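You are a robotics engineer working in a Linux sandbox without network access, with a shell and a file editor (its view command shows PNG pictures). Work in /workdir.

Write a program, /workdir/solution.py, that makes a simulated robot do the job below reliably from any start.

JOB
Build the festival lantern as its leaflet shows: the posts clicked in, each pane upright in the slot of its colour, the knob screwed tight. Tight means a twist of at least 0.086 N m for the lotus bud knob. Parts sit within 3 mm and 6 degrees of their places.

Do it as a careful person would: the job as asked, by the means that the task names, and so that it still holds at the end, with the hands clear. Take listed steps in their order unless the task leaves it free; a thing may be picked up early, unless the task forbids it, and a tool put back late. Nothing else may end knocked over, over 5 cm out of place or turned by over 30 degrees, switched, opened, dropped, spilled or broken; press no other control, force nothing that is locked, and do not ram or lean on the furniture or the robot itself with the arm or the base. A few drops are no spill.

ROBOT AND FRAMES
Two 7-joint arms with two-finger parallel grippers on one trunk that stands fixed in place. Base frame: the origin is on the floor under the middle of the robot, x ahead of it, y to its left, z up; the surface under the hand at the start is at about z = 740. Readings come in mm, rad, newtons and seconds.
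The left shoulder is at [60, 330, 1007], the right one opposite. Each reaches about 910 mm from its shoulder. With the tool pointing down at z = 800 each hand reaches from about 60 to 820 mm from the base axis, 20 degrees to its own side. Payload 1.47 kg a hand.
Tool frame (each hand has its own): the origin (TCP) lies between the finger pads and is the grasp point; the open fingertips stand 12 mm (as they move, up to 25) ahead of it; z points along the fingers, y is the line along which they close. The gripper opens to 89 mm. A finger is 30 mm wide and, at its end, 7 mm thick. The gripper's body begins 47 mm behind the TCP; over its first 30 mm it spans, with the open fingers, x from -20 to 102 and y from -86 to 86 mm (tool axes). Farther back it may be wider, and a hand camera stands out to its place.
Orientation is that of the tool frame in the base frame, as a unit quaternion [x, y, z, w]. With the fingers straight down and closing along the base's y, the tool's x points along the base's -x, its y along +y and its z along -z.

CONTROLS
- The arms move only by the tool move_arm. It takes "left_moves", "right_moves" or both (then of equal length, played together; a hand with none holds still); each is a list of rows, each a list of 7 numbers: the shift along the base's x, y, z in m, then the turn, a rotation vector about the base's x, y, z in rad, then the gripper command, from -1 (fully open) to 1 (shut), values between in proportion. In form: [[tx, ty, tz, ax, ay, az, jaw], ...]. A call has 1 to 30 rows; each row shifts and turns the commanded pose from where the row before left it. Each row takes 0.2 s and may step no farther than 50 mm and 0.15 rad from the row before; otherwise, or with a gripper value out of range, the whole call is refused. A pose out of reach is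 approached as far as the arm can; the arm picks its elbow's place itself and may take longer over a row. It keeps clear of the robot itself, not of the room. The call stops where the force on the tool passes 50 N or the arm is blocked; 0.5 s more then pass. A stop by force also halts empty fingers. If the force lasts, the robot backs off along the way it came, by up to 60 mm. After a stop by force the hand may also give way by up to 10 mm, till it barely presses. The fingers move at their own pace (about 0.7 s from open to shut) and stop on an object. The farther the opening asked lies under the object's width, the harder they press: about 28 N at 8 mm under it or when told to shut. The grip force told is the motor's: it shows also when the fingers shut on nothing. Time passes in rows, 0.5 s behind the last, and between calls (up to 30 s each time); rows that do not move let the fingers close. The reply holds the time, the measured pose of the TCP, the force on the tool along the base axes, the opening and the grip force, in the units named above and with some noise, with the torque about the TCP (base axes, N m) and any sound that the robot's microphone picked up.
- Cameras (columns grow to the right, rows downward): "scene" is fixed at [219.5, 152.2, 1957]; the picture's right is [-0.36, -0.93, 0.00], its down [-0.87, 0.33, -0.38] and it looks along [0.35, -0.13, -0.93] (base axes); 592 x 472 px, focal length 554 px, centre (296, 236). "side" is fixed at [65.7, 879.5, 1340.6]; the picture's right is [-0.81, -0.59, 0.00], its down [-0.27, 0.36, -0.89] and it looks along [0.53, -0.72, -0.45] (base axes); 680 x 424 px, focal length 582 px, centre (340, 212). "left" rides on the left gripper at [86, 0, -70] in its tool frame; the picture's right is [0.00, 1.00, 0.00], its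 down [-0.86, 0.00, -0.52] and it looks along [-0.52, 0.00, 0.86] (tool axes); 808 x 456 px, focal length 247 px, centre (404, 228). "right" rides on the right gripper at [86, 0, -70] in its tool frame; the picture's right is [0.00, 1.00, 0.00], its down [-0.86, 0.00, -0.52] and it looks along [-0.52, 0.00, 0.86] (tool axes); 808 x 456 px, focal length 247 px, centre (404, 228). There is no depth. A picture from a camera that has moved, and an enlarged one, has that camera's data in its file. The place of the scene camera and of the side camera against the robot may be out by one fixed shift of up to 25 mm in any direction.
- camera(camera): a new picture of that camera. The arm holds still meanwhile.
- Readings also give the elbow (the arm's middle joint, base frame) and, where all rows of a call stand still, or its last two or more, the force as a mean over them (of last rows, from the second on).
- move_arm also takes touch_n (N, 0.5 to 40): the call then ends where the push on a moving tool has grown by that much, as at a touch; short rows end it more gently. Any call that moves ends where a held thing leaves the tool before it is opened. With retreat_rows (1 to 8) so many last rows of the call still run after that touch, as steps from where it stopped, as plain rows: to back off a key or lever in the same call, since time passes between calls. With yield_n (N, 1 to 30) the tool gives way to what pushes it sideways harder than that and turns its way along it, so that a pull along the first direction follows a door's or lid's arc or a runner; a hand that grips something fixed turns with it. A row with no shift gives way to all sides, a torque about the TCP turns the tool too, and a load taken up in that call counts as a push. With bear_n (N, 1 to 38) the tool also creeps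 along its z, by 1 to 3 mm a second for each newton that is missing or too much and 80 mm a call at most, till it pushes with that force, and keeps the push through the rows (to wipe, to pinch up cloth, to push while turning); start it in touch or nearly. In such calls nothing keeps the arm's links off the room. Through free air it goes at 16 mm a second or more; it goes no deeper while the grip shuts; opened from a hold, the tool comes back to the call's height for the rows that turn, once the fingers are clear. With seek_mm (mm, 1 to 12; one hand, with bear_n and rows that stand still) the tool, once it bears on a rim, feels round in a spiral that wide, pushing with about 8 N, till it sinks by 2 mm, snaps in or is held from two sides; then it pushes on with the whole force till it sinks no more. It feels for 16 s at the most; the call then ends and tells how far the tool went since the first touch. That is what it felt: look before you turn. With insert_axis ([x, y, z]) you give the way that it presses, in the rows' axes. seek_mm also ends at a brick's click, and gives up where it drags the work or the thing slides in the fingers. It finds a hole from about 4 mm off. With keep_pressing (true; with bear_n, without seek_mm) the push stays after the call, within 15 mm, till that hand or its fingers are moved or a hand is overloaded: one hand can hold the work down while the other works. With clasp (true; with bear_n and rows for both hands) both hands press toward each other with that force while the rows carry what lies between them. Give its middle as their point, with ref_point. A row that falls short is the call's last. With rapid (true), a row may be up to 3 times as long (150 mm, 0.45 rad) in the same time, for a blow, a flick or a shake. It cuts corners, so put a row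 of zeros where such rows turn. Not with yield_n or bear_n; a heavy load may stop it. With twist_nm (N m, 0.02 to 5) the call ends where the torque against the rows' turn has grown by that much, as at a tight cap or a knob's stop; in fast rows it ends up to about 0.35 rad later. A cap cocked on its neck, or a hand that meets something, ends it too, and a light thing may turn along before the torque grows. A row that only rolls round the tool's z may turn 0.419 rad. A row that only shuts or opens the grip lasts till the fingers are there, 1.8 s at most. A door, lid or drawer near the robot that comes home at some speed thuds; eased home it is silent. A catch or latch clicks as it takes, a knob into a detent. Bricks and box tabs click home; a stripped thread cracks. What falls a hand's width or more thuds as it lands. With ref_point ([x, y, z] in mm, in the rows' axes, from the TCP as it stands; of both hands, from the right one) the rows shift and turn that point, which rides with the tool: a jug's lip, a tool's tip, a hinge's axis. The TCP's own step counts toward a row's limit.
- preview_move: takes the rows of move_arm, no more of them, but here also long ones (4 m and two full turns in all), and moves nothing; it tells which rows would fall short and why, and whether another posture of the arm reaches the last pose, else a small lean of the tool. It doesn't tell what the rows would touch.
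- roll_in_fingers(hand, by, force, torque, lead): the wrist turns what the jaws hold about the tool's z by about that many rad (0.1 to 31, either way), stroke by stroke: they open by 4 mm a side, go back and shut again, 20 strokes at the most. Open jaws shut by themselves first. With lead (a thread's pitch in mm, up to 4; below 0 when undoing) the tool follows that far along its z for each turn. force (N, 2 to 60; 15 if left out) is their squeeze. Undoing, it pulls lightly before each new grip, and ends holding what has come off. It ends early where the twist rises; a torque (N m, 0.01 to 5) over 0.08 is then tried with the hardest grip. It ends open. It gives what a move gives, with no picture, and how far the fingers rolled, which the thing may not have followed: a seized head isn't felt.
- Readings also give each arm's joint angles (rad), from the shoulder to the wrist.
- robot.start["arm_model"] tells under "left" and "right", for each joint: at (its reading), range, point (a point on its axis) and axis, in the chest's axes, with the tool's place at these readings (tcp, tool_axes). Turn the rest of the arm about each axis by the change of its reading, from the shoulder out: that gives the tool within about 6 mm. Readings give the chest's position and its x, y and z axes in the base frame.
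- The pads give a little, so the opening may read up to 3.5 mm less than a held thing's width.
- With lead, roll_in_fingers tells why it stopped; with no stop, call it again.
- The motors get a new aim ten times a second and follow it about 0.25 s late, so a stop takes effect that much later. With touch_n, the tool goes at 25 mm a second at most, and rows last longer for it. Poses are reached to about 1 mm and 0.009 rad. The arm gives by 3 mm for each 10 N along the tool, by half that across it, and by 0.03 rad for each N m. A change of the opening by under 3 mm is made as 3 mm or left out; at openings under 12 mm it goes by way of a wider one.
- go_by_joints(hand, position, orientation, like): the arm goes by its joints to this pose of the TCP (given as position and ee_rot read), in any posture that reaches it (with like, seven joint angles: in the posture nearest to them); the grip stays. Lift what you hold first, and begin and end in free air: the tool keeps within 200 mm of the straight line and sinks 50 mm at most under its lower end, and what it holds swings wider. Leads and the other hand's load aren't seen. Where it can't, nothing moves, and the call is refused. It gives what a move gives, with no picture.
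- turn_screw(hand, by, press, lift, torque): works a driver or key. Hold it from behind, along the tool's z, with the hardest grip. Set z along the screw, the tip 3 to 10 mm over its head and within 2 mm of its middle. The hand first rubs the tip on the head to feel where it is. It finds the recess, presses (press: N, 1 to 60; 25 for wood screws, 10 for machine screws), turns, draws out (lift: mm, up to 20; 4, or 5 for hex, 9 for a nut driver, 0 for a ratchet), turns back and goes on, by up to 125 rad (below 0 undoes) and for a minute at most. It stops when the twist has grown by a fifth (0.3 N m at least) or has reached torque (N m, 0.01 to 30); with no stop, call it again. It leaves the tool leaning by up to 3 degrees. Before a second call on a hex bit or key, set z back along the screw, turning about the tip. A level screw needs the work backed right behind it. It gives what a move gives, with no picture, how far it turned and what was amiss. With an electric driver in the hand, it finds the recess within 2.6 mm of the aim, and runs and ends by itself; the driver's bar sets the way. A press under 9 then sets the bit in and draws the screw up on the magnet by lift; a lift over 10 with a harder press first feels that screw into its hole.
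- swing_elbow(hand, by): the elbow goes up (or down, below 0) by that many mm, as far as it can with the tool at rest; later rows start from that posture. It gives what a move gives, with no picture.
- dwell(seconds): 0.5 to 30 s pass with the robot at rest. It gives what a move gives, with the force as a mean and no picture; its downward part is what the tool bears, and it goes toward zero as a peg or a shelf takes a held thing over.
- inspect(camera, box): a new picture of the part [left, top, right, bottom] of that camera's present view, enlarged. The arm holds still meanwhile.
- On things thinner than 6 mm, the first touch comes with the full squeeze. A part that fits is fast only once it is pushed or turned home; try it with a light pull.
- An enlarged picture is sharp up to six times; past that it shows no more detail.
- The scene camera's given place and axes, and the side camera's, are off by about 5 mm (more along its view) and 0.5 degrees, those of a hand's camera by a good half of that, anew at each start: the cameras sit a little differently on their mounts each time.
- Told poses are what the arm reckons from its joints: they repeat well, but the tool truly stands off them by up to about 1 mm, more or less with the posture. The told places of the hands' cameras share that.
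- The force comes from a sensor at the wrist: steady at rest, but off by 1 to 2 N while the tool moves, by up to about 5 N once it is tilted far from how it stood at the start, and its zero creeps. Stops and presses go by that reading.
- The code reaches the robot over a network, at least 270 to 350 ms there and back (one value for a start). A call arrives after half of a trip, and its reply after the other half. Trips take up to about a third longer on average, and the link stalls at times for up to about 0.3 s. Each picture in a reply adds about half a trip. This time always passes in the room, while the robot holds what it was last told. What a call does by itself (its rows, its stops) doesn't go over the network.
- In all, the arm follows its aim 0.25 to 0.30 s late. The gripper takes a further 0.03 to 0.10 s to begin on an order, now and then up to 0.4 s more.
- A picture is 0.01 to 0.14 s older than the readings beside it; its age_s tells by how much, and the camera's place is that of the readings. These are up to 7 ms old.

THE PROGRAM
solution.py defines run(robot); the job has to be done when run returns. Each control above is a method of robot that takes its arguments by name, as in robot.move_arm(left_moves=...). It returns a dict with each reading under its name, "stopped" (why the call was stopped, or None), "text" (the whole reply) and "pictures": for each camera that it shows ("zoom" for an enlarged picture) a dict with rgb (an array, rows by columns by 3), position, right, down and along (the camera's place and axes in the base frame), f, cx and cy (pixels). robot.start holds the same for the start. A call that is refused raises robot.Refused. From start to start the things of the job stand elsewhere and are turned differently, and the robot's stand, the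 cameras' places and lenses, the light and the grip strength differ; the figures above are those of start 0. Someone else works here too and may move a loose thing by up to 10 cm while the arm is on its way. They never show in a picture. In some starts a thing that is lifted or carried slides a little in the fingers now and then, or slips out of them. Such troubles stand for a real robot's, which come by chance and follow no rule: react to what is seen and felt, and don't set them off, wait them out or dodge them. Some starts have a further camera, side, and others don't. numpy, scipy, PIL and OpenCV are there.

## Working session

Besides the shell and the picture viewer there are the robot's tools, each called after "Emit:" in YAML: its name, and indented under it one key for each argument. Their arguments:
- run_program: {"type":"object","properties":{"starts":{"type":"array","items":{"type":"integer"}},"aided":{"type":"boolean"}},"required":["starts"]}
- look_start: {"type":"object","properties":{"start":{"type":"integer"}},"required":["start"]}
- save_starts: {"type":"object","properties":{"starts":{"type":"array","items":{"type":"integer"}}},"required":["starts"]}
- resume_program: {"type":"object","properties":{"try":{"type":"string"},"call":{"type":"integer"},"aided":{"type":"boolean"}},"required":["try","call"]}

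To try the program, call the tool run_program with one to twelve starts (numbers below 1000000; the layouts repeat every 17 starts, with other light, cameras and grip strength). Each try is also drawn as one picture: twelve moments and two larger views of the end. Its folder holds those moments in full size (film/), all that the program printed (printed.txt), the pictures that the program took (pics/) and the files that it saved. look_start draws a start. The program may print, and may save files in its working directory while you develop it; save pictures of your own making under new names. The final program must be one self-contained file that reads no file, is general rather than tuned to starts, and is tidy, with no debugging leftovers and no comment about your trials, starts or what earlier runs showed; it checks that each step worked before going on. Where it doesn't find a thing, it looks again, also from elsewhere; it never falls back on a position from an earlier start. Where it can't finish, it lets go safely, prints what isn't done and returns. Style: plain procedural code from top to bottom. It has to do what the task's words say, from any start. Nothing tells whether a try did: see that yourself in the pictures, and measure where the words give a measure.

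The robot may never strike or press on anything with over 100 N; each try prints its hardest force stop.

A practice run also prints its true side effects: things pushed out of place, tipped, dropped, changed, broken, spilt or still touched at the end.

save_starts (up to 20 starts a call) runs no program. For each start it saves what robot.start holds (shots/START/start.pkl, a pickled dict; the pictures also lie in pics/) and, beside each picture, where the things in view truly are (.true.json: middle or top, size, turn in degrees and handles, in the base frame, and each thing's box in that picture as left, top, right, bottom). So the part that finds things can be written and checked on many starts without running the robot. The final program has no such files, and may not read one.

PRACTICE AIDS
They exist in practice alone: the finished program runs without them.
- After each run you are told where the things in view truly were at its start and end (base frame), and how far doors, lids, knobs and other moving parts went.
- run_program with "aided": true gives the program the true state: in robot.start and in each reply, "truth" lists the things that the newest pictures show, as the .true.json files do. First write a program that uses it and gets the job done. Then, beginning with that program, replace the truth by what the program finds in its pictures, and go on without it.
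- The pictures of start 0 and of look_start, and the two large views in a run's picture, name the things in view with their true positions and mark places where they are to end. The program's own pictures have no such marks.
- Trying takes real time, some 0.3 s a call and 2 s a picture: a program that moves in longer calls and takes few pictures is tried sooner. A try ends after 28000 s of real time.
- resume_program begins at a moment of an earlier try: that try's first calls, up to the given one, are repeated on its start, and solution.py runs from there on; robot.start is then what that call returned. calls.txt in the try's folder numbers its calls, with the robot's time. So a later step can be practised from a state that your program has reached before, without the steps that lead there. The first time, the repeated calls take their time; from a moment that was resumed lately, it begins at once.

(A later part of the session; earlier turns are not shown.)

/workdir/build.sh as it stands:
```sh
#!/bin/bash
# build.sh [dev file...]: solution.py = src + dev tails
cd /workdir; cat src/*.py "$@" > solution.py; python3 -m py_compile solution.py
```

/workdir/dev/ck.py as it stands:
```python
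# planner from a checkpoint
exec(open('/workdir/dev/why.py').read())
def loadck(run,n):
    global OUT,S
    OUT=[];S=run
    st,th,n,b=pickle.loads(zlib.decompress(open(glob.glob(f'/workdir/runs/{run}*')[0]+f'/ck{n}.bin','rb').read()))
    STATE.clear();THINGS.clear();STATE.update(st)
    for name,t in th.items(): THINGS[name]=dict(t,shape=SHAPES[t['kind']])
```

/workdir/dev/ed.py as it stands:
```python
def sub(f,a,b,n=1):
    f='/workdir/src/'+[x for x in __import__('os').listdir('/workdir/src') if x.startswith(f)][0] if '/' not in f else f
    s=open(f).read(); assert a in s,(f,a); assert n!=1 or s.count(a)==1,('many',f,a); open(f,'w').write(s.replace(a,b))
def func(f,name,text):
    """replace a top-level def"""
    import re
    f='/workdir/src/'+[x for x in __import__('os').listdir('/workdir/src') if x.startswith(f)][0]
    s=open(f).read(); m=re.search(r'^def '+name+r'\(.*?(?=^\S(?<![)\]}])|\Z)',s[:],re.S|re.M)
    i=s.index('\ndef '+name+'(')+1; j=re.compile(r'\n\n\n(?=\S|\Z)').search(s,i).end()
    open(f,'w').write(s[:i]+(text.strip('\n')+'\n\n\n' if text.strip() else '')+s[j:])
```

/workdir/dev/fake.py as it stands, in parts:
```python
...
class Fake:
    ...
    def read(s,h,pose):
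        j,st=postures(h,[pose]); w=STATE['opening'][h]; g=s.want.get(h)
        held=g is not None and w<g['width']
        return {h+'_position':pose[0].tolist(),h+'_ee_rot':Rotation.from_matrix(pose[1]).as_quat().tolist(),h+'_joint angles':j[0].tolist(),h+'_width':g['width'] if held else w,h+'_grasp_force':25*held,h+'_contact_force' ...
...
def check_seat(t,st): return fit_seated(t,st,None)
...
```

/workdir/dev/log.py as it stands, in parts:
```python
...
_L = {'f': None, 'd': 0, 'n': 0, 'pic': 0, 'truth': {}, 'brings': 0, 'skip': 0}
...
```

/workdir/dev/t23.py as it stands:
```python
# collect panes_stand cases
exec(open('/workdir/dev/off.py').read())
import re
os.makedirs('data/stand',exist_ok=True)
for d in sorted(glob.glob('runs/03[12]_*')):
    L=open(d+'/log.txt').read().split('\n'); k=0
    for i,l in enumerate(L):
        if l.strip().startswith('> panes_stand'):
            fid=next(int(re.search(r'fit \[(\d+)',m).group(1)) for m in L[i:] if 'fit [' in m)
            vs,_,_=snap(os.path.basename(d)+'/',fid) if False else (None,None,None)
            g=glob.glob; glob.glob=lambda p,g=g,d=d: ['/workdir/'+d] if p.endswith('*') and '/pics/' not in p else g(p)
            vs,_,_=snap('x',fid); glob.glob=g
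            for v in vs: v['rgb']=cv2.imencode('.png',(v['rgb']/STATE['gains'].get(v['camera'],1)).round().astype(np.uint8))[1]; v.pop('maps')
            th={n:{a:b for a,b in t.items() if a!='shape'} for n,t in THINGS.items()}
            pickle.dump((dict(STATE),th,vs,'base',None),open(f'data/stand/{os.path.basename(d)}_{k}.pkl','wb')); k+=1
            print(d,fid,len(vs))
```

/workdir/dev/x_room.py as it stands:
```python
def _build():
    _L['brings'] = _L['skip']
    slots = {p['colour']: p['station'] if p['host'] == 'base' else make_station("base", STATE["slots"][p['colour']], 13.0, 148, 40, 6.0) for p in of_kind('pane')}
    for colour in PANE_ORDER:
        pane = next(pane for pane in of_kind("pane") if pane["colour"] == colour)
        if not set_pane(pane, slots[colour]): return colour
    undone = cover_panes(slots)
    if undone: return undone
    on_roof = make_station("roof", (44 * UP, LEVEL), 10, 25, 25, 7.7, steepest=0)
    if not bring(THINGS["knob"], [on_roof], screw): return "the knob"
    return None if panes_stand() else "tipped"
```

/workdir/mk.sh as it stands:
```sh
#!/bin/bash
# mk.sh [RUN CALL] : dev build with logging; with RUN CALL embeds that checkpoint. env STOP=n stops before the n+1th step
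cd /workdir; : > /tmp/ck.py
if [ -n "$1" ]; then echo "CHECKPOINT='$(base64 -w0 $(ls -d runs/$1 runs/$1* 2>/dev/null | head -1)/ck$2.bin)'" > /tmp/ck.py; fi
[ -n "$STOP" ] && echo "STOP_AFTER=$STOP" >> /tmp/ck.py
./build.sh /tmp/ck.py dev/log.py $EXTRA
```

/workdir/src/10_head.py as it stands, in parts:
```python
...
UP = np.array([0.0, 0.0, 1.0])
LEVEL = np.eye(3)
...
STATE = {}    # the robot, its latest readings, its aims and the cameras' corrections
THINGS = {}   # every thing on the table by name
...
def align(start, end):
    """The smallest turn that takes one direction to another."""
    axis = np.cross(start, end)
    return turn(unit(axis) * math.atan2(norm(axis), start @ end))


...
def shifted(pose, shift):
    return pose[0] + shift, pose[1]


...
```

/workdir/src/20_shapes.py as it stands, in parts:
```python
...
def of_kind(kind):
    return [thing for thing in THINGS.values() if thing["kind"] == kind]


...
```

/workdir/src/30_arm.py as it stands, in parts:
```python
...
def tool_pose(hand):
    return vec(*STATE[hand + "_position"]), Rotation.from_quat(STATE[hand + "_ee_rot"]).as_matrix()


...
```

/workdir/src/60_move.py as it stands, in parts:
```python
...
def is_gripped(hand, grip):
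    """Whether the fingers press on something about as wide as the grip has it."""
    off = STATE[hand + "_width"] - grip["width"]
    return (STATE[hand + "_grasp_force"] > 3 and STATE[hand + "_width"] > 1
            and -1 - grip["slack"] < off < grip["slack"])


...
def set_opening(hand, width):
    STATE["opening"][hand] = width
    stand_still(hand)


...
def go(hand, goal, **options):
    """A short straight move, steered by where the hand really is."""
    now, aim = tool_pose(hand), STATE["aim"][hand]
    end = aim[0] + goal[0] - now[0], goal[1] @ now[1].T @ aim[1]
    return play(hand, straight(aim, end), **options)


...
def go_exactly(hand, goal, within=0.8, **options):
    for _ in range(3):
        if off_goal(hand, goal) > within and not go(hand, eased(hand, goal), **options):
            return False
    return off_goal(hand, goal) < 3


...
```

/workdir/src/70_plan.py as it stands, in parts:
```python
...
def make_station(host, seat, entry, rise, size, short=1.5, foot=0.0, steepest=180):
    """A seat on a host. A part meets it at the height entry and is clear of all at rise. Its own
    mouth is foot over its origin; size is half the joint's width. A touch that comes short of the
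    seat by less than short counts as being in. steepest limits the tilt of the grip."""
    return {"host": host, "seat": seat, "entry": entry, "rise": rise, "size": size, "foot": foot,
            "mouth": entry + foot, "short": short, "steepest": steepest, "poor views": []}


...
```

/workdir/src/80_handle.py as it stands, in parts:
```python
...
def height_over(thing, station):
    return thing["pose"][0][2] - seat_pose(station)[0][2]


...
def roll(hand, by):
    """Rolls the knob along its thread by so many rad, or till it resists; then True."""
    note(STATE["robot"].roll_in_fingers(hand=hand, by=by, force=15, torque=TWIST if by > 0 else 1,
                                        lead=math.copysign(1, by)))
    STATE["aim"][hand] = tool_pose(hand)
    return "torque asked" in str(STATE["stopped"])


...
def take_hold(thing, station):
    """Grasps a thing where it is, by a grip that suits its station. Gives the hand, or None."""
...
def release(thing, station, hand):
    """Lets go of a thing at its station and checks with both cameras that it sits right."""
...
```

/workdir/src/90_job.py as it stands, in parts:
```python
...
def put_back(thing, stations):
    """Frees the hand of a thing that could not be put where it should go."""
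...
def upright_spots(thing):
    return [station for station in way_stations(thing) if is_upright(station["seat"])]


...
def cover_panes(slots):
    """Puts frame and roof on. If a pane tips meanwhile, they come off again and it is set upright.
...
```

```bash
cd /workdir && cat src/60_move.py
```

```text
# ---------------------------------------------------------------- moving

def is_gripped(hand, grip):
    """Whether the fingers press on something about as wide as the grip has it."""
    off = STATE[hand + "_width"] - grip["width"]
    return (STATE[hand + "_grasp_force"] > 3 and STATE[hand + "_width"] > 1
            and -1 - grip["slack"] < off < grip["slack"])


def still_holds(hand, grip):
    """Whether something still keeps the fingers from the opening asked."""
    return STATE["opening"][hand] + 1.2 < STATE[hand + "_width"] < grip["width"] + grip["slack"]


def note(reply):
    """Takes in a reply's readings; what a hand holds goes along with it, unless it slipped out."""
    STATE.update({key: value for key, value in reply.items() if key != "pictures"})
    for hand in HANDS:
        for thing in riders(hand):
            set_pose(thing, compose(tool_pose(hand), thing["in hand"]))
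            if not still_holds(hand, thing["grip"]):
                thing.update(host=None, lost=True)


def force_on(hand):
    return vec(*STATE[hand + "_contact_force"])


def fell_short():
    return "out of reach" in STATE["text"]


def play(hand, poses, **options):
    """Leads the hand's aim through the poses, a row for each. False if it did not get through."""
    jaw = float(np.clip(1 - 2 * STATE["opening"][hand] / OPEN, -1, 1))
    for first in range(0, len(poses), 30):
        rows = []
        for position, axes in poses[first:first + 30]:
            aim = STATE["aim"][hand]
            rows.append([*((position - aim[0]) / 1000).tolist(),
                         *turn_of(axes @ aim[1].T).round(6).tolist(), jaw])
            STATE["aim"][hand] = position, axes
        try:
            note(STATE["robot"].move_arm(**{hand + "_moves": rows}, **options))
        except STATE["robot"].Refused:
            STATE["stopped"] = "refused"
        if STATE["stopped"] or fell_short():
            STATE["aim"][hand] = tool_pose(hand)
            return False
    return True


def stand_still(hand, rows=1, **options):
    return play(hand, [STATE["aim"][hand]] * rows, **options)


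def set_opening(hand, width):
    STATE["opening"][hand] = width
    stand_still(hand)


def straight(start, end, step=40.0):
    """Poses along the straight way between two poses that are turned much alike."""
    rotation = turn_of(end[1] @ start[1].T)
    count = int(max(norm(end[0] - start[0]) / step, norm(rotation) / 0.12)) + 1
    return [(start[0] + t * (end[0] - start[0]), turn(t * rotation) @ start[1])
            for t in np.arange(1, count + 1) / count]


def swept(hand, start, end, step):
    """Poses between any two. The hand goes round the shoulder, and the tool's lean and roll
    change apart, so that neither shoulder nor wrist flips."""
    ends = []
    for pose in (start, end):
        bearing, lean, roll = split_axes(hand, pose)
        ends.append(np.r_[(pose[0] - shoulder(hand)) @ spin(bearing), bearing, lean, roll])
    change = ends[1] - ends[0]
    length = norm(change[:3]) + abs(change[3]) * max(norm(end[:2]) for end in ends)
    angle = abs(change[3] + change[7]) + norm(change[4:7]) * (1 + 0.5 * abs(change[3]))
    count = int(max(length, 330 * angle, 165 * abs(change[7])) / step) + 1
    return [(shoulder(hand) + spin(p[3]) @ p[:3], spin(p[3]) @ turn(p[4:7]) @ tool_axes(p[7]))
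            for p in ends[0] + np.outer(np.arange(1, count + 1) / count, change)]


def go(hand, goal, **options):
    """A short straight move, steered by where the hand really is."""
    now, aim = tool_pose(hand), STATE["aim"][hand]
    end = aim[0] + goal[0] - now[0], goal[1] @ now[1].T @ aim[1]
    return play(hand, straight(aim, end), **options)


def off_goal(hand, goal):
    """How far the hand is from a pose, with its turn taken at an arm of 100 mm."""
    now = tool_pose(hand)
    return max(norm(now[0] - goal[0]), 100 * norm(turn_of(now[1] @ goal[1].T)))


def eased(hand, goal):
    """A goal drawn a little toward the hand: the joints stick, so full corrections overshoot."""
    error = goal[0] - tool_pose(hand)[0]
    return shifted(goal, -np.clip(0.6 * error, -0.35, 0.35))


def go_exactly(hand, goal, within=0.8, **options):
    for _ in range(3):
        if off_goal(hand, goal) > within and not go(hand, eased(hand, goal), **options):
            return False
    return off_goal(hand, goal) < 3


def clearances(hand, tree, poses, width, load):
    """The room round hand, arm and load at each pose; far below zero where one is out of reach."""
    joints, strain = postures(hand, poses)
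    if strain.max() > max(1.03, postures(hand, [tool_pose(hand)])[1][0] + 0.03):
        return np.full(len(poses), -99.0)
    gaps = arm_gaps(tree, hand, joints)
    for k, pose in enumerate(poses):
        gaps[k] = min(gaps[k], hand_gap(tree, pose, width), *table_gaps(pose, width))
        if len(load):
            points = carry(pose, load)
            gaps[k] = min(gaps[k], load_gap(tree, points), points[:, 2].min() - TABLE)
    return gaps


def raised(hand, pose, height, by_leaning):
    """The pose lifted to a height and, to stay in reach there, drawn in or leant outward."""
    pose = shifted(pose, max(height - pose[0][2], 0) * UP)
    outward = spin(split_axes(hand, pose)[0]) @ vec(1, 0, 0)
    options = [(pose[0], turn(0.08 * k * np.cross(outward, UP)) @ pose[1]) if by_leaning
               else shifted(pose, -15 * k * outward) for k in range(12)]
    return options[np.argmin(np.maximum(postures(hand, options)[1], 0.85))]


def detours(hand, start, goal):
    """Lists of poses to pass on the way: none, ever higher ones, then ones behind or beside."""
    yield []
    for height, by_leaning in itertools.product(range(860, 1200, 45), (False, True)):
        if height > min(start[0][2], goal[0][2]) + 15:
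            yield [raised(hand, pose, height, by_leaning) for pose in (start, goal)]
    for back, aside, pose in itertools.product((60, 0, 120), (200, 0), (goal, start)):
        stops = [backed(pose, back), shifted(backed(pose, back), vec(0, SIDE[hand] * aside, 0))]
        yield stops[::-1] if pose is goal else stops


def plan_route(hand, goal):
    """The poses to pass on a clear way to the goal, the lowest such way; None without one."""
    start, best = tool_pose(hand), (0.0, None)
    held = [member for thing in riders(hand) for member in family(thing)]
    load = carry(invert(start), skin_of(held))
    load, tree = load[thinned(len(load), 500)], obstacles(hand, held)
    width = STATE[hand + "_width"] if held else STATE["opening"][hand]
    at_ends = [max(clearances(hand, tree, [pose], width, load)[0], 1) for pose in (start, goal)]
    for stops in detours(hand, start, goal):
        stops = [start, *stops, goal]
        poses = [pose for a, b in zip(stops, stops[1:]) for pose in swept(hand, a, b, 14)]
        positions = np.array([pose[0] for pose in poses])
        wanted = np.min([0.75 * gap + 0.12 * norm(positions - end[0])
                         for gap, end in zip(at_ends, (start, goal))], axis=0).clip(max=22)
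        share = (clearances(hand, tree, poses, width, load) / wanted).min()
        if share >= 1:
            return stops[1:]
        best = max(best, (share, stops[1:]), key=lambda pair: pair[0])
    return best[1] if best[0] > 0.4 else None


def follow_route(hand, goal):
    """Takes the hand to a pose by a clear way. False if it did not get there."""
    stops = plan_route(hand, goal)
    if stops is None:
        return False
    poses = []
    for start, end in zip([STATE["aim"][hand]] + stops, stops):
        poses += swept(hand, start, end, 40) + [end]
    if not play(hand, poses):
        return False
    if off_goal(hand, goal) > 4:
        STATE["aim"][hand] = tool_pose(hand)
    return go_exactly(hand, goal, 1.5)


def parking_pose(hand):
    return vec(420, SIDE[hand] * 700, 1040), tool_axes(SIDE[hand] * 0.8)


def drift(hand):
    """How far each joint is from the elbow-up posture that the plans count on."""
    return np.abs(postures(hand, [tool_pose(hand)])[0][0] - STATE[hand + "_joint angles"])


def is_wound_up(hand):
    """Whether shoulder or wrist have turned over, or the wrist is so straight that it may."""
    off = drift(hand)
    return off[0] > 0.9 or off[4] > 1.2 or STATE[hand + "_joint angles"][5] < 0.3


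def unwind(hand):
    """Takes an arm that is stuck, by its joints, to an easy posture high over where it is."""
    outward = (tool_pose(hand)[0] - shoulder(hand)) * (1, 1, 0)
    spot = shoulder(hand) + unit(outward) * np.clip(norm(outward), 400, 520)
    return go_by_joints(hand, (vec(*spot[:2], 1060), tool_axes(heading(outward))))


def park(hand):
    """Takes the hand out of the way of the other and of the cameras, and unwinds its arm."""
    goal = parking_pose(hand)
    if off_goal(hand, goal) > 10 and not follow_route(hand, goal):
        if STATE["stopped"]:
            return False
        stuck = fell_short() or postures(hand, [tool_pose(hand)])[1][0] > 1
        if stuck and norm(tool_pose(hand)[0] - goal[0]) >= 200 and unwind(hand):
            follow_route(hand, goal)
    if norm(tool_pose(hand)[0] - goal[0]) < 200 and (drift(hand).max() > 0.4
                                                     or off_goal(hand, goal) > 10):
        go_by_joints(hand, goal)
    return off_goal(hand, goal) < 10


def travel(hand, goal):
    """Takes the hand to a pose, by way of its parking place where the arm must be unwound."""
    if not riders(hand) and norm(goal[0] - tool_pose(hand)[0]) > 100 and is_wound_up(hand):
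        park(hand)
    if follow_route(hand, goal):
        return True
    return (not STATE["stopped"] and is_wound_up(hand) and park(hand)
            and follow_route(hand, goal))


def go_by_joints(hand, goal):
    """Brings the arm to a pose in free air, in the elbow-up posture."""
    like = postures(hand, [goal])[0][0]
    try:
        note(STATE["robot"].go_by_joints(
            hand=hand, position=goal[0].tolist(), like=like.tolist(),
            orientation=Rotation.from_matrix(goal[1]).as_quat().tolist()))
    except STATE["robot"].Refused:
        return False
    STATE["aim"][hand] = tool_pose(hand)
    return off_goal(hand, goal) < 10


def take_stock(robot):
    """Sets up the state from the robot's start."""
    STATE.clear()
    THINGS.clear()
    draw_shapes()
    note(robot.start)
    read_arm_model(robot.start)
    STATE.update({"robot": robot, "gains": {}, "opening": dict.fromkeys(HANDS, OPEN),
                  "aim": {hand: tool_pose(hand) for hand in HANDS},
                  "mounts": dict.fromkeys(robot.start["pictures"], ORIGIN)})
    STATE["first views"] = {camera: make_view(camera, picture)
                            for camera, picture in robot.start["pictures"].items()}
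```

```bash
cd /workdir && cat src/70_plan.py
```

```text
# ---------------------------------------------------------------- choosing grips

BACK = 65.0   # how far behind its grip the hand waits and looks

# Where round parts are held: the width there, the height, the lowest that the fingers may come,
# how deep and how far aside the part lies on the pads, a cost, and the tilts of the tool.
ROUND_GRIPS = {
    "lamp": [(30, 22, 10.5, (22, 13), 0, 0.0, (45, 35, 55, 65)),
             (12, 81, 59, (10,), 0, 3.5, (45, 55, 65))],
    "drum": [(54, 27, 4, (22, 13), 0, 0.0, (0, 20, 35, 50, 62, 72, 90)),
             (54, 46, 4, (7,), 0, 1.0, (30, 35, 40, 45, 50, 58, 65)),
             (14, 55, 51, (3,), -12, 3.0, (40, 45, 50, 58, 65))],
    "post": [(12, 115, 60, (22,), 0, 0.0, (0, 15, 30, 45))],
    "frame": [(32, 18, 9, (22, 13), 0, 0.0, (0, 15, 30, 45, 60))],
    "roof": [(36, 36, 30.5, (22, 13), 0, 0.0, (0, 15, 30, 45, 60))],
}
# Where a fallen part may be pinched aslant: the width there, the axis of that width (None for a
# round part), the corners of a box of such places, and the most slant in degrees.
PINCHES = {"post": [(12, None, (0, 0, 6), (0, 0, 120), 62)],
           "lamp": [(30, None, (0, 0, 10), (0, 0, 22), 35)],
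           "drum": [(54, None, (0, 0, 12), (0, 0, 38), 20), (52, 2, (-9, -9, 26), (9, 9, 26), 20)],
           "knob": [(26.6, None, (0, 0, 16), (0, 0, 20), 50), (39, 2, (0, 0, 20), (0, 0, 20), 15)],
           "pane": [(5, 1, (-26, 0, 4), (26, 0, 114), 40), (59, 0, (0, -2, 8), (0, 2, 110), 25)]}
# The tilts at which the knob is taken where it lies; the first and last can stand it up.
KNOB_TILTS = (-30, 90, -90, 75, -75, 105, -105, -60, 120, -120, -45, 135, 60)


def make_grip(point, yaw, tilt, deep, aside, width, cost):
    """A grip that has a point of the thing on the pads, so deep behind their ends and so aside."""
    axes = tool_axes(yaw * DEG, tilt * DEG)
    return {"pose": (point - axes @ vec(aside, 0, fingertip(width) - deep), axes), "tilt": tilt,
            "width": width, "opening": width + (12 if width < 10 else 15), "cost": cost,
            "slack": 4, "places": True}


def grips_of(kind):
    """The ways to hold a kind of thing, in its own frame, the surest first."""
    grips = []
    if kind == "base":
        for tilt in (0, 30, -30, 45, -45):
            lowest = PLATE + 3 + 15 * math.sin(abs(tilt) * DEG)
            point = carry(SLOTS[0], vec(0, 0, lowest - PLATE))
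            grips.append(make_grip(point, 120, tilt, 0, 0, 14.8, abs(tilt) / 100))
    elif kind == "pane":
        for tilt in (0, 15, -15, 30, -30):
            grips.append(make_grip(vec(0, 0, 106), 0, tilt, 17, 0, 5, abs(tilt) / 40))
        grips.append(dict(make_grip(vec(0, 0, 109), 0, 0, 8, 0, 5, 0.9), opening=12.3))
        for tilt, deep in ((20, 15), (35, 15), (50, 15), (65, 12)):
            grips.append(make_grip(vec(0, 0, 98), 90, tilt, deep, 0, 59, 0.6 + tilt / 100))
        for tilt in (1, -1, 15, -15, 30, -30, 45, -45):
            grips.append(make_grip(vec(0, np.sign(tilt) * 1.5, 96), 90, tilt, 0,
                                   np.sign(tilt) * 15, 59, 3 + abs(tilt) / 50))
    elif kind == "knob":
        grips.append(make_grip(20 * UP, 0, 0, 16, 0, 26.6, 0))
        for k, tilt in enumerate(KNOB_TILTS):
            lean = abs(90 - abs(tilt)) * DEG
            deep = 11.1 / (math.sin(lean) + math.cos(lean))
            aside = np.sign(tilt * (90 - abs(tilt))) * (15 - deep)
            grips.append(make_grip(18.4 * UP, 0, tilt, deep, aside, 26.6, 0.1 + 0.03 * k))
    else:
        yaws = (0, 20, 40) if SHAPES[kind]["fold"] else (0,)
        for width, height, lowest, depths, aside, cost, tilts in ROUND_GRIPS[kind]:
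            for tilt, yaw, deep in itertools.product(tilts, yaws, depths):
                if tilt < 40 and deep < depths[0]:
                    continue
                deep = min(deep, width / 2 - 1.5) if tilt == 90 else deep
                floor = lowest + deep * math.cos(tilt * DEG) + (15 + aside) * math.sin(tilt * DEG)
                grips.append(make_grip(max(height, floor) * UP, yaw, tilt, deep, aside, width,
                                       cost + 0.15 * tilts.index(tilt) + 5 / deep))
    return sorted(grips, key=lambda grip: grip["cost"])


def spare_grips(kind):
    """Further ways to hold a thing that has fallen, till the other hand takes it. Low ones are
    best, for they leave the top to that hand."""
    tilts, ways = (-120, -90, -60, 45, 60, 75, 90, 105, 120, 135, 150, 180), []
    width, heights = {"pane": (59, (18, 42, 59, 98)), "post": (12, (15, 40, 65, 90, 115)),
                      "lamp": (30, (16,)), "drum": (54, (16,))}.get(kind, (0, ()))
    for height, tilt in itertools.product(heights, tilts):
        ways.append((height * UP, 90, tilt, 13, width))
    for height, tilt in itertools.product(heights, (-90, 90) if kind == "pane" else tilts[:9]):
        ways.append((height * UP, 90, tilt, 2.0 if kind == "pane" else 4.0, width))
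    for x, z, slant in grid((-17, 0, 17), (12, 59, 106), (-30, 0, 30)) if kind == "pane" else ():
        ways.append((vec(x, 0, z), 0, slant - heading((np.sign(z - 59), np.sign(x))) / DEG, 15, 5))
    skin, grips = cKDTree(SHAPES[kind]["skin"]), []
    for k, (point, yaw, tilt, deep, width) in enumerate(ways):
        cost = abs(point[2] - 45) / 60 + 2 * (point[2] > 75) + 0.5 / deep + k / 1e4
        grip = dict(make_grip(point, yaw, tilt, deep, 0, width, cost), places=False)
        if hand_gap(skin, grip["pose"], grip["opening"]) > 3:
            grips += [grip, dict(grip, opening=width + 7, cost=cost + 0.8)]
    return sorted(grips, key=lambda grip: grip["cost"])


def rough_grips(thing):
    """Grips drawn by lot that meet a fallen thing aslant where it lies, the straightest first.
    It may turn as the fingers shut, so they serve only to fetch it out."""
    lots, own, grips = np.random.default_rng(len(thing["failures"])), thing["pose"][1], []
    for width, axis, low, high, most in PINCHES.get(thing["kind"], []) * 30000:
        yaw, tilt, cant = lots.uniform(-1, 1, 3) * (math.pi, 1.2, lots.choice((0, 0.3, 1.1)))
        axes = tool_axes(yaw, tilt) @ turn(vec(cant, 0, 0))
        across = axes.T @ (own[:, axis] if axis is not None
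                           else unit(np.cross(own[:, 2], np.cross(axes[:, 1], own[:, 2]))))
        slant, (wide, _, deep) = math.acos(min(abs(across[1]), 1)), np.abs(across) * width / 2
        if slant > most * DEG or wide > 12:
            continue
        tool = carry(thing["pose"], lots.uniform(low, high)) - axes @ vec(
            lots.choice((-1, 0, 1)) * (12.5 - wide), 0, fingertip(width) - deep), axes
        depth = min(lots.choice((4, 8, 13)), (table_gaps(tool, width)[0] - 0.4) / -axes[2, 2])
        tool = backed(tool, -depth)
        if depth > 1.2 and table_gaps(tool, width)[1] > 8:
            grips.append({"pose": compose(invert(thing["pose"]), tool), "width": width,
                          "cost": 2 * slant + 3 / depth, "places": False})
    return sorted(grips, key=lambda grip: grip["cost"])


def backed(tool, distance=BACK):
    return shifted(tool, -distance * tool[1][:, 2])


def is_within_reach(hand, tool):
    """A first quick test of a pose for the tool."""
    return tool[1][2, 2] < 0.1 and norm(backed(tool, 247)[0] - shoulder(hand)) < 735


def best_stance(hand, tree, thing, pose, rise, grip, angles=None):
    """The easiest way to have this grip on a thing at a pose, which may be any of those that look
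    alike: its cost and that turn of the thing. There must be room to rise and to back off."""
    fold, near, tools = thing["shape"]["fold"] or 96, [], []
    for angle in angles or np.arange(fold) * 2 * math.pi / fold:
        tool = compose((pose[0], pose[1] @ spin(angle)), grip["pose"])
        if is_within_reach(hand, tool):
            tips, body = np.minimum(table_gaps(tool, grip["width"]),
                                    table_gaps(tool, grip["opening"]))
            near += [(angle, tool)] * bool(tips > 0.2 and body > 8)
    for angle, tool in (near[k] for k in thinned(len(near), 30)):
        _, lean, roll = split_axes(hand, tool)
        cost = 0.15 * abs(roll) + 0.8 * abs(lean[0]) + 1.5 * max(lean[1], 0)
        if lean[1] < 0.65 and abs(lean[0]) < 1.0:
            tools.append((cost, angle, [tool, shifted(tool, rise * UP), backed(tool)]))
    if not tools:
        return math.inf, 0.0
    joints, strain = postures(hand, [pose for _, _, poses in tools for pose in poses])
    strain, best = strain.reshape(-1, 3).max(1), (math.inf, 0.0)
    costs = np.array([cost for cost, _, _ in tools]) + 1.5 * strain ** 3
    for k in np.argsort(costs):
        if strain[k] > 1 or costs[k] >= best[0]:
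            continue
        tool, risen, behind_it = tools[k][2]
        arm = arm_gaps(tree, hand, joints[3 * k:3 * k + 3]).min()
        gap = hand_gap(tree, tool, grip["opening"]) if arm > 4 else 0
        if gap > 1.5:
            gap = min(gap, hand_gap(tree, tool, grip["width"]), hand_gap(tree, risen, grip["width"]),
                      *(hand_gap(tree, backed(tool, back), grip["opening"]) for back in (30, BACK)))
        if gap > 1.5:
            cost = costs[k] + 0.12 * max(8 - gap, 0) + 0.05 * max(25 - arm, 0)
            best = min(best, (cost, tools[k][1]))
    return best


def best_hop(thing, start, end, known, grips):
    """The cheapest hand and grip that serve at two stations: (cost, hand, grip, turn, turn)."""
    best = (math.inf,)
    for (g, grip), hand in itertools.product(enumerate(grips), HANDS):
        cost, turns = grip["cost"] + 0.8 * thing["failures"].count((hand, grip["cost"])), []
        for station in (start, end):
            key = id(station), hand, g
            if cost >= best[0] or abs(grip["tilt"]) > station["steepest"]:
                break
            if hand not in known:
                known[hand] = obstacles(hand, family(thing), parked=True)
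            if key not in known:
                known[key] = best_stance(hand, known[hand], thing, seat_pose(station),
                                         station["rise"], grip)
            cost += known[key][0]
            turns.append(known[key][1])
        if len(turns) == 2 and cost < best[0]:
            best = cost, hand, grip, *turns
    return best


def free_spots(hand, thing):
    """Two clear spots of the table in easy reach of the hand, away from where the lantern grows."""
    skin = skin_of(known_things(family(thing)))
    spots = grid(range(300, 720, 15), range(-555, 556, 15))
    room = np.min([cKDTree(skin[:, :2]).query(spots)[0], norm(spots - SITE[:2]) - 150,
                   680 - np.abs(spots[:, 1]), spots[:, 0] - 170], axis=0)
    merit = ((room - thing["shape"]["radius"]).clip(max=110)
             - 0.4 * np.abs(norm(spots - shoulder(hand)[:2]) - 480)
             - 0.1 * np.abs(spots[:, 1] - shoulder(hand)[1]))
    first = spots[merit.argmax()]
    second = spots[(merit - 1000 * (norm(spots - first) < 130)).argmax()]
    return [spot for spot in (first, second)
            if room[(spots == spot).all(1)] > thing["shape"]["radius"] + 15]


def make_station(host, seat, entry, rise, size, short=1.5, foot=0.0, steepest=180):
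    """A seat on a host. A part meets it at the height entry and is clear of all at rise. Its own
    mouth is foot over its origin; size is half the joint's width. A touch that comes short of the
    seat by less than short counts as being in. steepest limits the tilt of the grip."""
    return {"host": host, "seat": seat, "entry": entry, "rise": rise, "size": size, "foot": foot,
            "mouth": entry + foot, "short": short, "steepest": steepest, "poor views": []}


def table_station(pose):
    """A place on the table; a thing is lowered there till it or a finger touches."""
    return make_station(None, pose, 0, 30, 0, 30.0)


def holder_station(holder, seat):
    return make_station(holder, seat, 16.5, 28, 42 if holder == "rack" else 20, 7.0)


def seat_pose(station):
    if station["host"] is None:
        return station["seat"]
    return compose(THINGS[station["host"]]["pose"], station["seat"])


def way_stations(thing):
    """Places where a thing may be put down, to be taken again by another grip."""
    if thing["kind"] in ("pane", "post"):
        holder, seats = ("rack", RACK_SLOTS) if thing["kind"] == "pane" else ("block", BLOCK_HOLES)
        taken = [rider["pose"][0] for rider in riders(holder)]
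        return [holder_station(holder, seat) for seat in seats
                if all(norm(carry(THINGS[holder]["pose"], seat[0]) - p) > 15 for p in taken)]
    stations = []
    for hand, (position, axes) in itertools.product(HANDS, resting_poses(thing["kind"])):
        for spot in free_spots(hand, thing):
            bearing = heading(spot - shoulder(hand)[:2])
            for yaw in (0,) if is_upright((position, axes)) else (1.8, -1.8):
                height = position[2] + 5 * is_upright((position, axes))
                stations.append(table_station((vec(*spot, height), spin(bearing + yaw) @ axes)))
    return stations


def plan_move(thing, goals):
    """The first hop of the cheapest way to one of the goals: (station, hand, grip, turn, turn).
    The station is None where the thing is best passed to the other hand."""
    here, known = make_station(None, thing["pose"], 0, rise_of(thing), 0), {}
    grips = grips_of(thing["kind"])

    def onward(start, hops):
        """The cost of the best way on from a station in so many hops, with its first hop."""
        best = math.inf, None
        for station in goals if hops == 1 else stations:
            cost, *hop = best_hop(thing, start, station, known, grips)
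            if hops > 1 and cost < best[0]:
                cost += 1.5 + onward(station, hops - 1)[0]
            if cost < best[0]:
                best = cost, (station, *hop)
        return best

    best = onward(here, 1)
    if best[0] > 4:
        stations = way_stations(thing)
        best = min(best, onward(here, 2), key=lambda way: way[0])
    if best[0] > 7:
        best = min(best, onward(here, 3), key=lambda way: way[0])
    if best[0] > 7:
        cost, *hop = best_hop(thing, here, here, {}, spare_grips(thing["kind"]))
        best = min(best, (7 + cost, (None, *hop)), key=lambda way: way[0])
    return best[1]


def plan_fetch(thing):
    """The hand and the rough grip with which a fallen thing is best pinched, or None."""
    own, others = cKDTree(skin_of([thing])), obstacles("left", family(thing), parked=True)
    best = math.inf, None
    for grip in rough_grips(thing):
        tool, width = compose(thing["pose"], grip["pose"]), grip["width"]
        hands = [hand for hand in HANDS if is_within_reach(hand, tool)]
        if not hands or grip["cost"] + 1.5 > best[0] or hand_gap(others, tool, width) < 1.5:
            continue
        for opening in [*range(int(width) + 9, 80, 8), OPEN]:
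            if all(hand_gap(own, backed(tool, back), opening) > 3 for back in (0, 15, 35)):
                grip.update(opening=opening, slack=opening - width - 2)
                for hand in hands:
                    cost = best_stance(hand, others, thing, thing["pose"], 12, grip, [0.0])[0]
                    best = min(best, (grip["cost"] + cost, (hand, grip)), key=lambda way: way[0])
                break
    return best[1]


def plan_meeting(thing, on_thing, tried):
    """How the hand that holds a thing best offers it to the other hand, which is to have this
    pose on the thing: the cost and the pose. Poses like those tried cost more."""
    giver, taker = thing["host"], other_hand(thing["host"])
    middle, poses = carry(thing["in hand"], thing["shape"]["middle"]), {giver: []}
    for x, z, yaw, lean, roll in grid((420, 520), (980, 1060), (0.5, 1.0, 1.5),
                                      (0.2, 0.6, 1.0, 1.4), span(2.5, 0.42)):
        axes = tool_axes(-SIDE[giver] * yaw, lean) @ spin(roll)
        poses[giver].append((vec(x, 0, z) - axes @ middle, axes))
    poses[taker] = [compose(pose, compose(thing["in hand"], on_thing)) for pose in poses[giver]]
    costs = np.array([sum(3.0 * (norm(turn_of(pose[1] @ old[1].T)) < 0.8) for old in tried)
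                      for pose in poses[giver]], float)
    balls = []
    for hand in HANDS:
        joints, strain = postures(hand, poses[hand])
        wrists, pointing = arm_links(hand, joints)[0][:, 4], np.array([p[1] for p in poses[hand]])
        room = arm_gaps(obstacles(hand, [thing], parked=True), hand, joints)
        costs += (1.5 * strain ** 3 + 0.3 * joints[:, 4] ** 2 + 0.1 * np.abs(joints[:, 6])
                  + 3 * (0.7 - joints[:, 5]).clip(0) + 2 * (0.15 - joints[:, 1]).clip(0)
                  + 100 * ((strain > 0.9) | (room < 40) | (pointing[:, 2, 2] > 0)
                           | (SIDE[hand] * wrists[:, 1] < 40) | (wrists[:, 0] < 200)))
        balls.append(arm_balls(hand, joints))
    apart = (norm(balls[0][0][:, :, None] - balls[1][0][:, None])
             - balls[0][1][:, None] - balls[1][1]).min((1, 2))
    costs += 100 * (apart < 40) + 0.01 * (150 - apart).clip(0)
    return costs.min(), poses[giver][costs.argmin()]


def plan_passing(thing, station, tried):
    """How the other hand best takes the held thing: (meeting pose, grip, turn), or None. A grip
    that serves at the station comes first."""
    taker, options = other_hand(thing["host"]), []
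    tree, holder = obstacles(taker, [thing], parked=True), cKDTree(gripper_skin(thing["host"]))
    for grip in grips_of(thing["kind"]):
        cost = best_stance(taker, tree, thing, seat_pose(station), station["rise"], grip)[0]
        serves = cost < math.inf and abs(grip["tilt"]) <= station["steepest"]
        options.append((grip["cost"] + (cost if serves else 30), grip))
    options += [(20 + grip["cost"], grip) for grip in spare_grips(thing["kind"])]
    fold = thing["shape"]["fold"] or 8
    for _, grip in sorted(options, key=lambda pair: pair[0]):
        best = 100, None
        for angle in np.arange(fold) * 2 * math.pi / fold:
            on_thing = compose((0 * UP, spin(angle)), grip["pose"])
            gap = min(hand_gap(holder, backed(compose(thing["pose"], on_thing), back),
                               grip["opening"]) for back in (0, 30, BACK))
            if gap > 8:
                cost, meeting = plan_meeting(thing, on_thing, tried)
                best = min(best, (cost + 10 / gap, (meeting, grip, angle)), key=lambda way: way[0])
        if best[1]:
            return best[1]
    return None


def plan_slide(thing, spot):
    """The hand, grip and turn with which a thing is best slid to a spot, unturned."""
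    best, way = (math.inf, None, None, 0.0), straight(thing["pose"], (spot, thing["pose"][1]), 70)
    for hand in HANDS:
        tree = obstacles(hand, family(thing), parked=True)
        whole = obstacles(hand, parked=True)
        for grip, angle in itertools.product(grips_of(thing["kind"]), np.arange(6) * 60 * DEG):
            cost = grip["cost"] + best_stance(hand, whole, thing, thing["pose"], 0,
                                              dict(grip, width=grip["opening"]), [angle])[0]
            if cost < best[0]:
                cost += max(best_stance(hand, tree, thing, pose, 0, grip, [angle])[0] for pose in way)
            if cost < best[0]:
                best = cost, hand, grip, angle
    return best[1:]


def pushers(thing, way):
    """Places for the shut fingers beside a thing, from which they can push it that way."""
    own, middle = cKDTree(skin_of([thing])), middle_of(thing)
    levels = {1.2, max(middle[2] - TABLE - 4.5, 1.2)}
    for aside, tilt, level, quarter in itertools.product((0, -15, 15, -40, 40), (0, 0.35, 0.7, 0.9),
                                                         levels, range(4)):
        axes = tool_axes(heading(way) + quarter * math.pi / 2, tilt)
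        tool = middle + aside * np.cross(UP, way) - fingertip(0) * axes[:, 2], axes
        tool = shifted(tool, (level - table_gaps(tool, 0)[0]) * UP)
        if any(is_within_reach(hand, tool) for hand in HANDS):
            touching = [back for back in range(0, 130, 4)
                        if hand_gap(own, shifted(tool, -back * way), 0) < 1]
            if touching:
                yield shifted(tool, -(touching[-1] + 9) * way)


def plan_shove(thing):
    """How a fallen thing that no grip suits is pushed to where there is more room round it, or
    nearer to the arms: (hand, the tool's first pose, its shift), or None."""
    others, skin, ranked = known_things([thing]), skin_of([thing]), []
    skin, flat = skin[thinned(len(skin), 400)], cKDTree(skin_of(others)[:, :2])

    def plight(points):
        room, (x, y, _) = flat.query(points[:, :2])[0].clip(max=50), points.mean(0)
        far = min(norm(vec(x, y) - shoulder(hand)[:2]) for hand in HANDS)
        astray = max(far - 600, 0) + 3 * max(330 - x, 0) + 3 * max(abs(y) - 530, 0)
        return 0.4 * astray - room.min() - room.mean()

    for way, length in itertools.product(ring_of(1, 0, 24), (50, 100, 150, 200)):
        path = skin + UP + np.linspace(10, length, length // 8)[:, None, None] * way
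        gain = plight(skin) - plight(path[-1]) - 0.05 * length
        if gain > 3 and buried(path.reshape(-1, 3), others).mean() < 0.003:
            ranked.append((gain, way, length + 9))
    trees = obstacles("left", parked=True), obstacles("left", [thing], parked=True)
    grip = {"pose": ORIGIN, "width": 0, "opening": 0}
    for _, way, length in sorted(ranked, key=lambda row: -row[0]):
        for tool, hand in itertools.product(pushers(thing, way), HANDS):
            if all(best_stance(hand, trees[part > 0], thing, shifted(tool, part * way), 0, grip,
                               [0.0])[0] < 3.5 for part in (*range(0, length, 15), length)):
                return hand, tool, length * way
    return None


def ways_out(thing):
    """Level shifts, the shortest first, after which a loose thing can be drawn straight up."""
    others, skin = known_things([thing]), skin_of([thing])
    skin, shares = skin[thinned(len(skin), 400)] + 2 * UP, np.linspace(0.05, 1, 20)[:, None, None]
    for shift in [0 * UP, *np.vstack([ring_of(length, 0, 16) for length in (20, 40, 60, 80)])]:
        path = np.r_[skin + shares * shift, skin + shift + shares * 120 * UP]
        if buried(path.reshape(-1, 3), others).mean() < 0.002:
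            yield shift


def rise_of(thing):
    """How far a thing must be drawn straight up to be free."""
    if thing["host"]:
        return thing["station"]["rise"]
    tree, skin = cKDTree(skin_of(known_things([thing]))), skin_of([thing])
    return next((rise for rise in range(12, 200, 10) if load_gap(tree, skin + rise * UP) > 8), 200)
```

```bash
cd /workdir && cp -r src /tmp/src_before_unscrew && cat > /tmp/e.py <<'E'
exec(open('/workdir/dev/ed.py').read())
func('80','screw','''def centre_on(knob, hand, height):
    """Sets the open hand true to the knob, so high over its foot."""
    axes = tool_pose(hand)[1]
    go_exactly(hand, (knob["pose"][0] + height * UP, align(axes[:, 2], -UP) @ axes), touch_n=5)


def screw(knob, station):
    """Turns the held knob down its thread till it is tight on the roof. After a short first
    stroke the hand lets go and sets itself true to the knob."""
    hand = knob["host"]
    by, height = 0.8, tool_pose(hand)[0][2] - knob["pose"][0][2]
    for _ in range(9):
        tight = roll(hand, by) and by > 0
        set_opening(hand, knob["grip"]["opening"])
        if not check_seat(knob, station):
            return False
        if tight and height_over(knob, station) < 2:
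            return True
        by = -min(by / 2, 7) if tight else 20
        centre_on(knob, hand, height)
    return False


def unscrew(knob, station):
    """Turns the held knob up its thread and lifts it off. False if the hand is left without it."""
    hand, grip = knob["host"], knob["grip"]
    squeeze, height = STATE["opening"][hand], tool_pose(hand)[0][2] - knob["pose"][0][2]
    for _ in range(5):
        roll(hand, -20)
        if is_gripped(hand, grip):
            knob.update(host=hand, lost=False)
            STATE["opening"][hand] = squeeze
            if go(hand, shifted(tool_pose(hand), station["rise"] * UP), touch_n=6):
                return knob["host"] == hand
        set_opening(hand, grip["opening"])
        if not check_seat(knob, station):
            return False
        centre_on(knob, hand, height)
    return False
''')
func('90','cover_panes','''def open_lantern():
    """Takes knob, roof and frame off, as far as they are on, and stands them on the table."""
    knob = THINGS["knob"]
    for _ in range(3):
        hand = knob["host"] == "roof" and take_hold(knob, knob["station"])
        if hand and unscrew(knob, knob["station"]):
            put_back(knob, upright_spots(knob))
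        elif hand:
            release(knob, knob["station"], hand)
    return knob["host"] != "roof" and all(
        cover["host"] is None or bring(cover, upright_spots(cover))
        for cover in (THINGS["roof"], THINGS["frame"]))


def close_lantern(slots):
    """Puts frame, roof and knob on. If a pane tips meanwhile, they come off again and it is set
    upright. Gives the step that is left undone."""
    covers = {"frame": make_station("base", (142 * UP, LEVEL), 12, 24, 95),
              "roof": make_station("frame", (10 * UP, LEVEL), 32, 60, 110, 2.5, foot=22),
              "knob": make_station("roof", (44 * UP, LEVEL), 10, 25, 25, 7.7, steepest=0)}
    for tries_left in (3, 2, 1, 0):
        if not (open_lantern() and set_panes_upright(slots)):
            break
        for name, station in covers.items():
            if not bring(THINGS[name], [station], screw if name == "knob" else None):
                return f"the {name}"
            if (tries_left or name == "knob") and not panes_stand():
                break
        else:
            return None
    return "setting the panes upright"
''')
sub('90','''    undone = cover_panes(slots)
    if undone:
        return undone
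    on_roof = make_station("roof", (44 * UP, LEVEL), 10, 25, 25, 7.7, steepest=0)
    if not bring(THINGS["knob"], [on_roof], screw):
        return "the knob"
    return None if panes_stand() else "setting upright a pane that has tipped under the roof"
''','''    return close_lantern(slots)
''')
E
python3 /tmp/e.py; ./build.sh; grep -n "def known_things" -B14 -A6 src/20_shapes.py; grep CHECKPOINT runs/033_start3/log.txt | tail -4
cat > dev/x_cover.py <<'E'

_first = {'spu': True, 'frame': True, 'roof': True, 'open': True, 'n': 2}
_spu = set_panes_upright
def set_panes_upright(slots):
    return _first.pop('spu', False) or _spu(slots)
_ol = open_lantern
def open_lantern():
    return _first.pop('open', False) or _ol()
_br = bring
def bring(thing, goals, *a):
    if thing['name'] == 'frame' and _first.pop('frame', False):
        thing['station'] = goals[0]; return True
    return _br(thing, goals, *a)
_ps2 = panes_stand
def panes_stand():
    _first['n'] -= 1
    return _first['n'] >= 0 or _ps2()
def _build():
    _L['brings'] = _L['skip']
    return close_lantern({p['colour']: p['station'] for p in of_kind('pane')})
E
EXTRA=dev/x_cover.py ./mk.sh 031_start3 1110
```

```text
205-
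206-
207-def root_of(thing):
208-    """The thing on the table that carries this one, or the thing itself."""
209-    return thing if thing["host"] not in THINGS else root_of(THINGS[thing["host"]])
210-
211-
212-def set_pose(thing, pose):
213-    change = compose(pose, invert(thing["pose"]))
214-    for member in family(thing):
215-        position, axes = compose(change, member["pose"])
216-        member["pose"] = position, Rotation.from_matrix(axes).as_matrix()
217-
218-
219:def known_things(without=()):
220-    names = [thing["name"] for thing in without]
221-    return [thing for thing in THINGS.values() if not thing["lost"] and thing["name"] not in names]
222-
223-
224-def of_kind(kind):
225-    return [thing for thing in THINGS.values() if thing["kind"] == kind]
CHECKPOINT 1357 bring roof
CHECKPOINT 1389 panes_stand 
CHECKPOINT 1408 bring knob
CHECKPOINT 1465 panes_stand 
```

Emit:
resume_program:
  try: "031_start3"
  call: 1110

```text
start 3: the program ran to its end; ended at 2809 s after 127 calls; force stops 0; side effects: none; picture: runs/035_start3/film.png
truly, at the start (base frame, mm): lantern base middle [620.0, -61.0, 756.0], turned 8.0 degrees; lantern lamp middle [856.0, -230.0, 790.0], turned 134.0 degrees; shadow drum middle [877.0, -326.0, 768.0], turned -79.0 degrees; carp pane middle [627.0, -233.0, 805.0], turned -93.0 degrees; star pane middle [731.0, -238.0, 805.0], turned -93.0 degrees; lotus pane middle [557.0, -230.0, 805.0], turned -93.0 degrees; moon pane middle [662.0, -234.0, 805.0], turned -93.0 degrees; hare pane middle [592.0, -231.0, 805.0], turned -93.0 degrees; drum pane middle [697.0, -236.0, 805.0], turned -93.0 degrees; top frame middle [646.0, 317.0, 772.0], turned -65.0 degrees; lantern roof middle [633.0,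 -424.0, 762.0], turned -14.0 degrees; lantern post middle [566.0, 158.0, 813.0], turned -91.0 degrees; lantern post middle [606.0, 157.0, 813.0], turned -91.0 degrees; lantern post middle [646.0, 156.0, 813.0], turned -91.0 degrees; lantern post middle [565.0, 118.0, 813.0], turned -91.0 degrees; lantern post middle [605.0, 117.0, 813.0], turned -91.0 degrees
truly, at the end (base frame, mm): lantern base middle [486.0, -46.0, 756.0], turned 7.0 degrees; lantern lamp middle [487.0, -47.0, 808.0], turned 112.0 degrees; shadow drum middle [486.0, -47.0, 822.0], turned -72.0 degrees; carp pane middle [494.0, -115.0, 817.0], turned -173.0 degrees; star pane middle [550.0, -74.0, 817.0], turned -112.0 degrees; lotus pane middle [547.0, -1.0, 817.0], turned -53.0 degrees; moon pane middle [477.0, 22.0, 817.0], turned -173.0 degrees; hare pane middle [422.0, -20.0, 817.0], turned -112.0 degrees; drum pane middle [432.0, -89.0, 817.0], turned 127.0 degrees; top frame middle [486.0, -46.0, 914.0], turned -112.0 degrees; lantern roof middle [485.0, -46.0, 914.0], turned 8.0 degrees; lantern post middle [535.0, -110.0, 826.0], turned -94.0 degrees; lantern post middle [455.0, -120.0, 826.0], turned 133.0 degrees; lantern post middle [407.0, -56.0, 826.0], turned -85.0 degrees; lantern post middle [566.0, -36.0, 826.0], turned -42.0 degrees; lantern post middle [517.0, 27.0, 826.0], turned -114.0 degrees
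leans [0.0, 0.0, 0.0, 0.0, 0.0, 0.0]
The lantern is built.
cpu 32s calls 1237 time 2809
```

```bash
cd /workdir; grep "fit .* pane 1 \|look_round\|fit .* base" runs/035_start3/log.txt | tail -27 | head -11 | sed 's/\[[0-9, ]*\] //' | cut -c1-130; sed -i "s|runs/03\[12\]_\*|runs/03[3-9]_*|" dev/t23.py; python3 dev/t23.py
```

```text
    fit left base [482.3 -45.1 740.6] yaw 8.5 z [ 0.1 -0.1] moved [-0.2 -0.1  0.2] 0.0deg ev 0.00 0.00 0
    fit left base [482.3 -45.2 740.4] yaw 8.4 z [ 0.1 -0.1] moved [ 0.  -0.  -0.2] 0.0deg ev 0.00 0.00 0
    fit left base [482.4 -45.2 740.2] yaw 8.4 z [ 0.1 -0.1] moved [ 0.1 -0.1 -0.2] 0.0deg ev 0.00 0.00 0
 > look_round [482.4 -45.2 740. ] [900 970] [0.70 1.10]
 < look_round [view:scene view:side view:right view:right view:right view:left] 
 fit scene base [482.5 -46.1 739.9] yaw 8.3 z [ 0.1 -0.1] moved [ 0.1 -0.9 -0.1] 0.1deg ev 0.63 0.68 1260
 fit scene base [482.7 -46.5 739.7] yaw 8.3 z [ 0.1 -0.1] moved [ 0.2 -0.4 -0.2] 0.1deg ev 0.66 0.68 1271
 fit scene pane 1 [537.5  -4.1 758.1] yaw 129.3 z [-0.3 -0.2] moved [ 0.6 -1.   0.1] 1.1deg ev 0.51 0.35 599
 fit scene base [482.7 -46.6 739.6] yaw 8.3 z [0. 0.] moved [ 0.2 -0.5 -0.4] 0.1deg ev 0.65 0.68 1263
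 fit scene pane 1 [536.9  -3.8 758.2] yaw 129.3 z [5.5 4.4] moved [-0.  -0.7  0.2] 1.0deg ev 0.66 0.39 865
 fit scene base [482.8 -46.6 739.7] yaw 8.2 z [-0.  0.] moved [ 0.3 -0.5 -0.3] 0.1deg ev 0.67 0.68 1276
runs/033_start3 1 7
runs/033_start3 151 7
runs/033_start3 406 7
runs/033_start3 556 7
runs/033_start3 749 7
runs/034_start1 339 7
runs/034_start1 534 7
runs/034_start1 684 7
runs/034_start1 877 7
runs/035_start3 96 7
```

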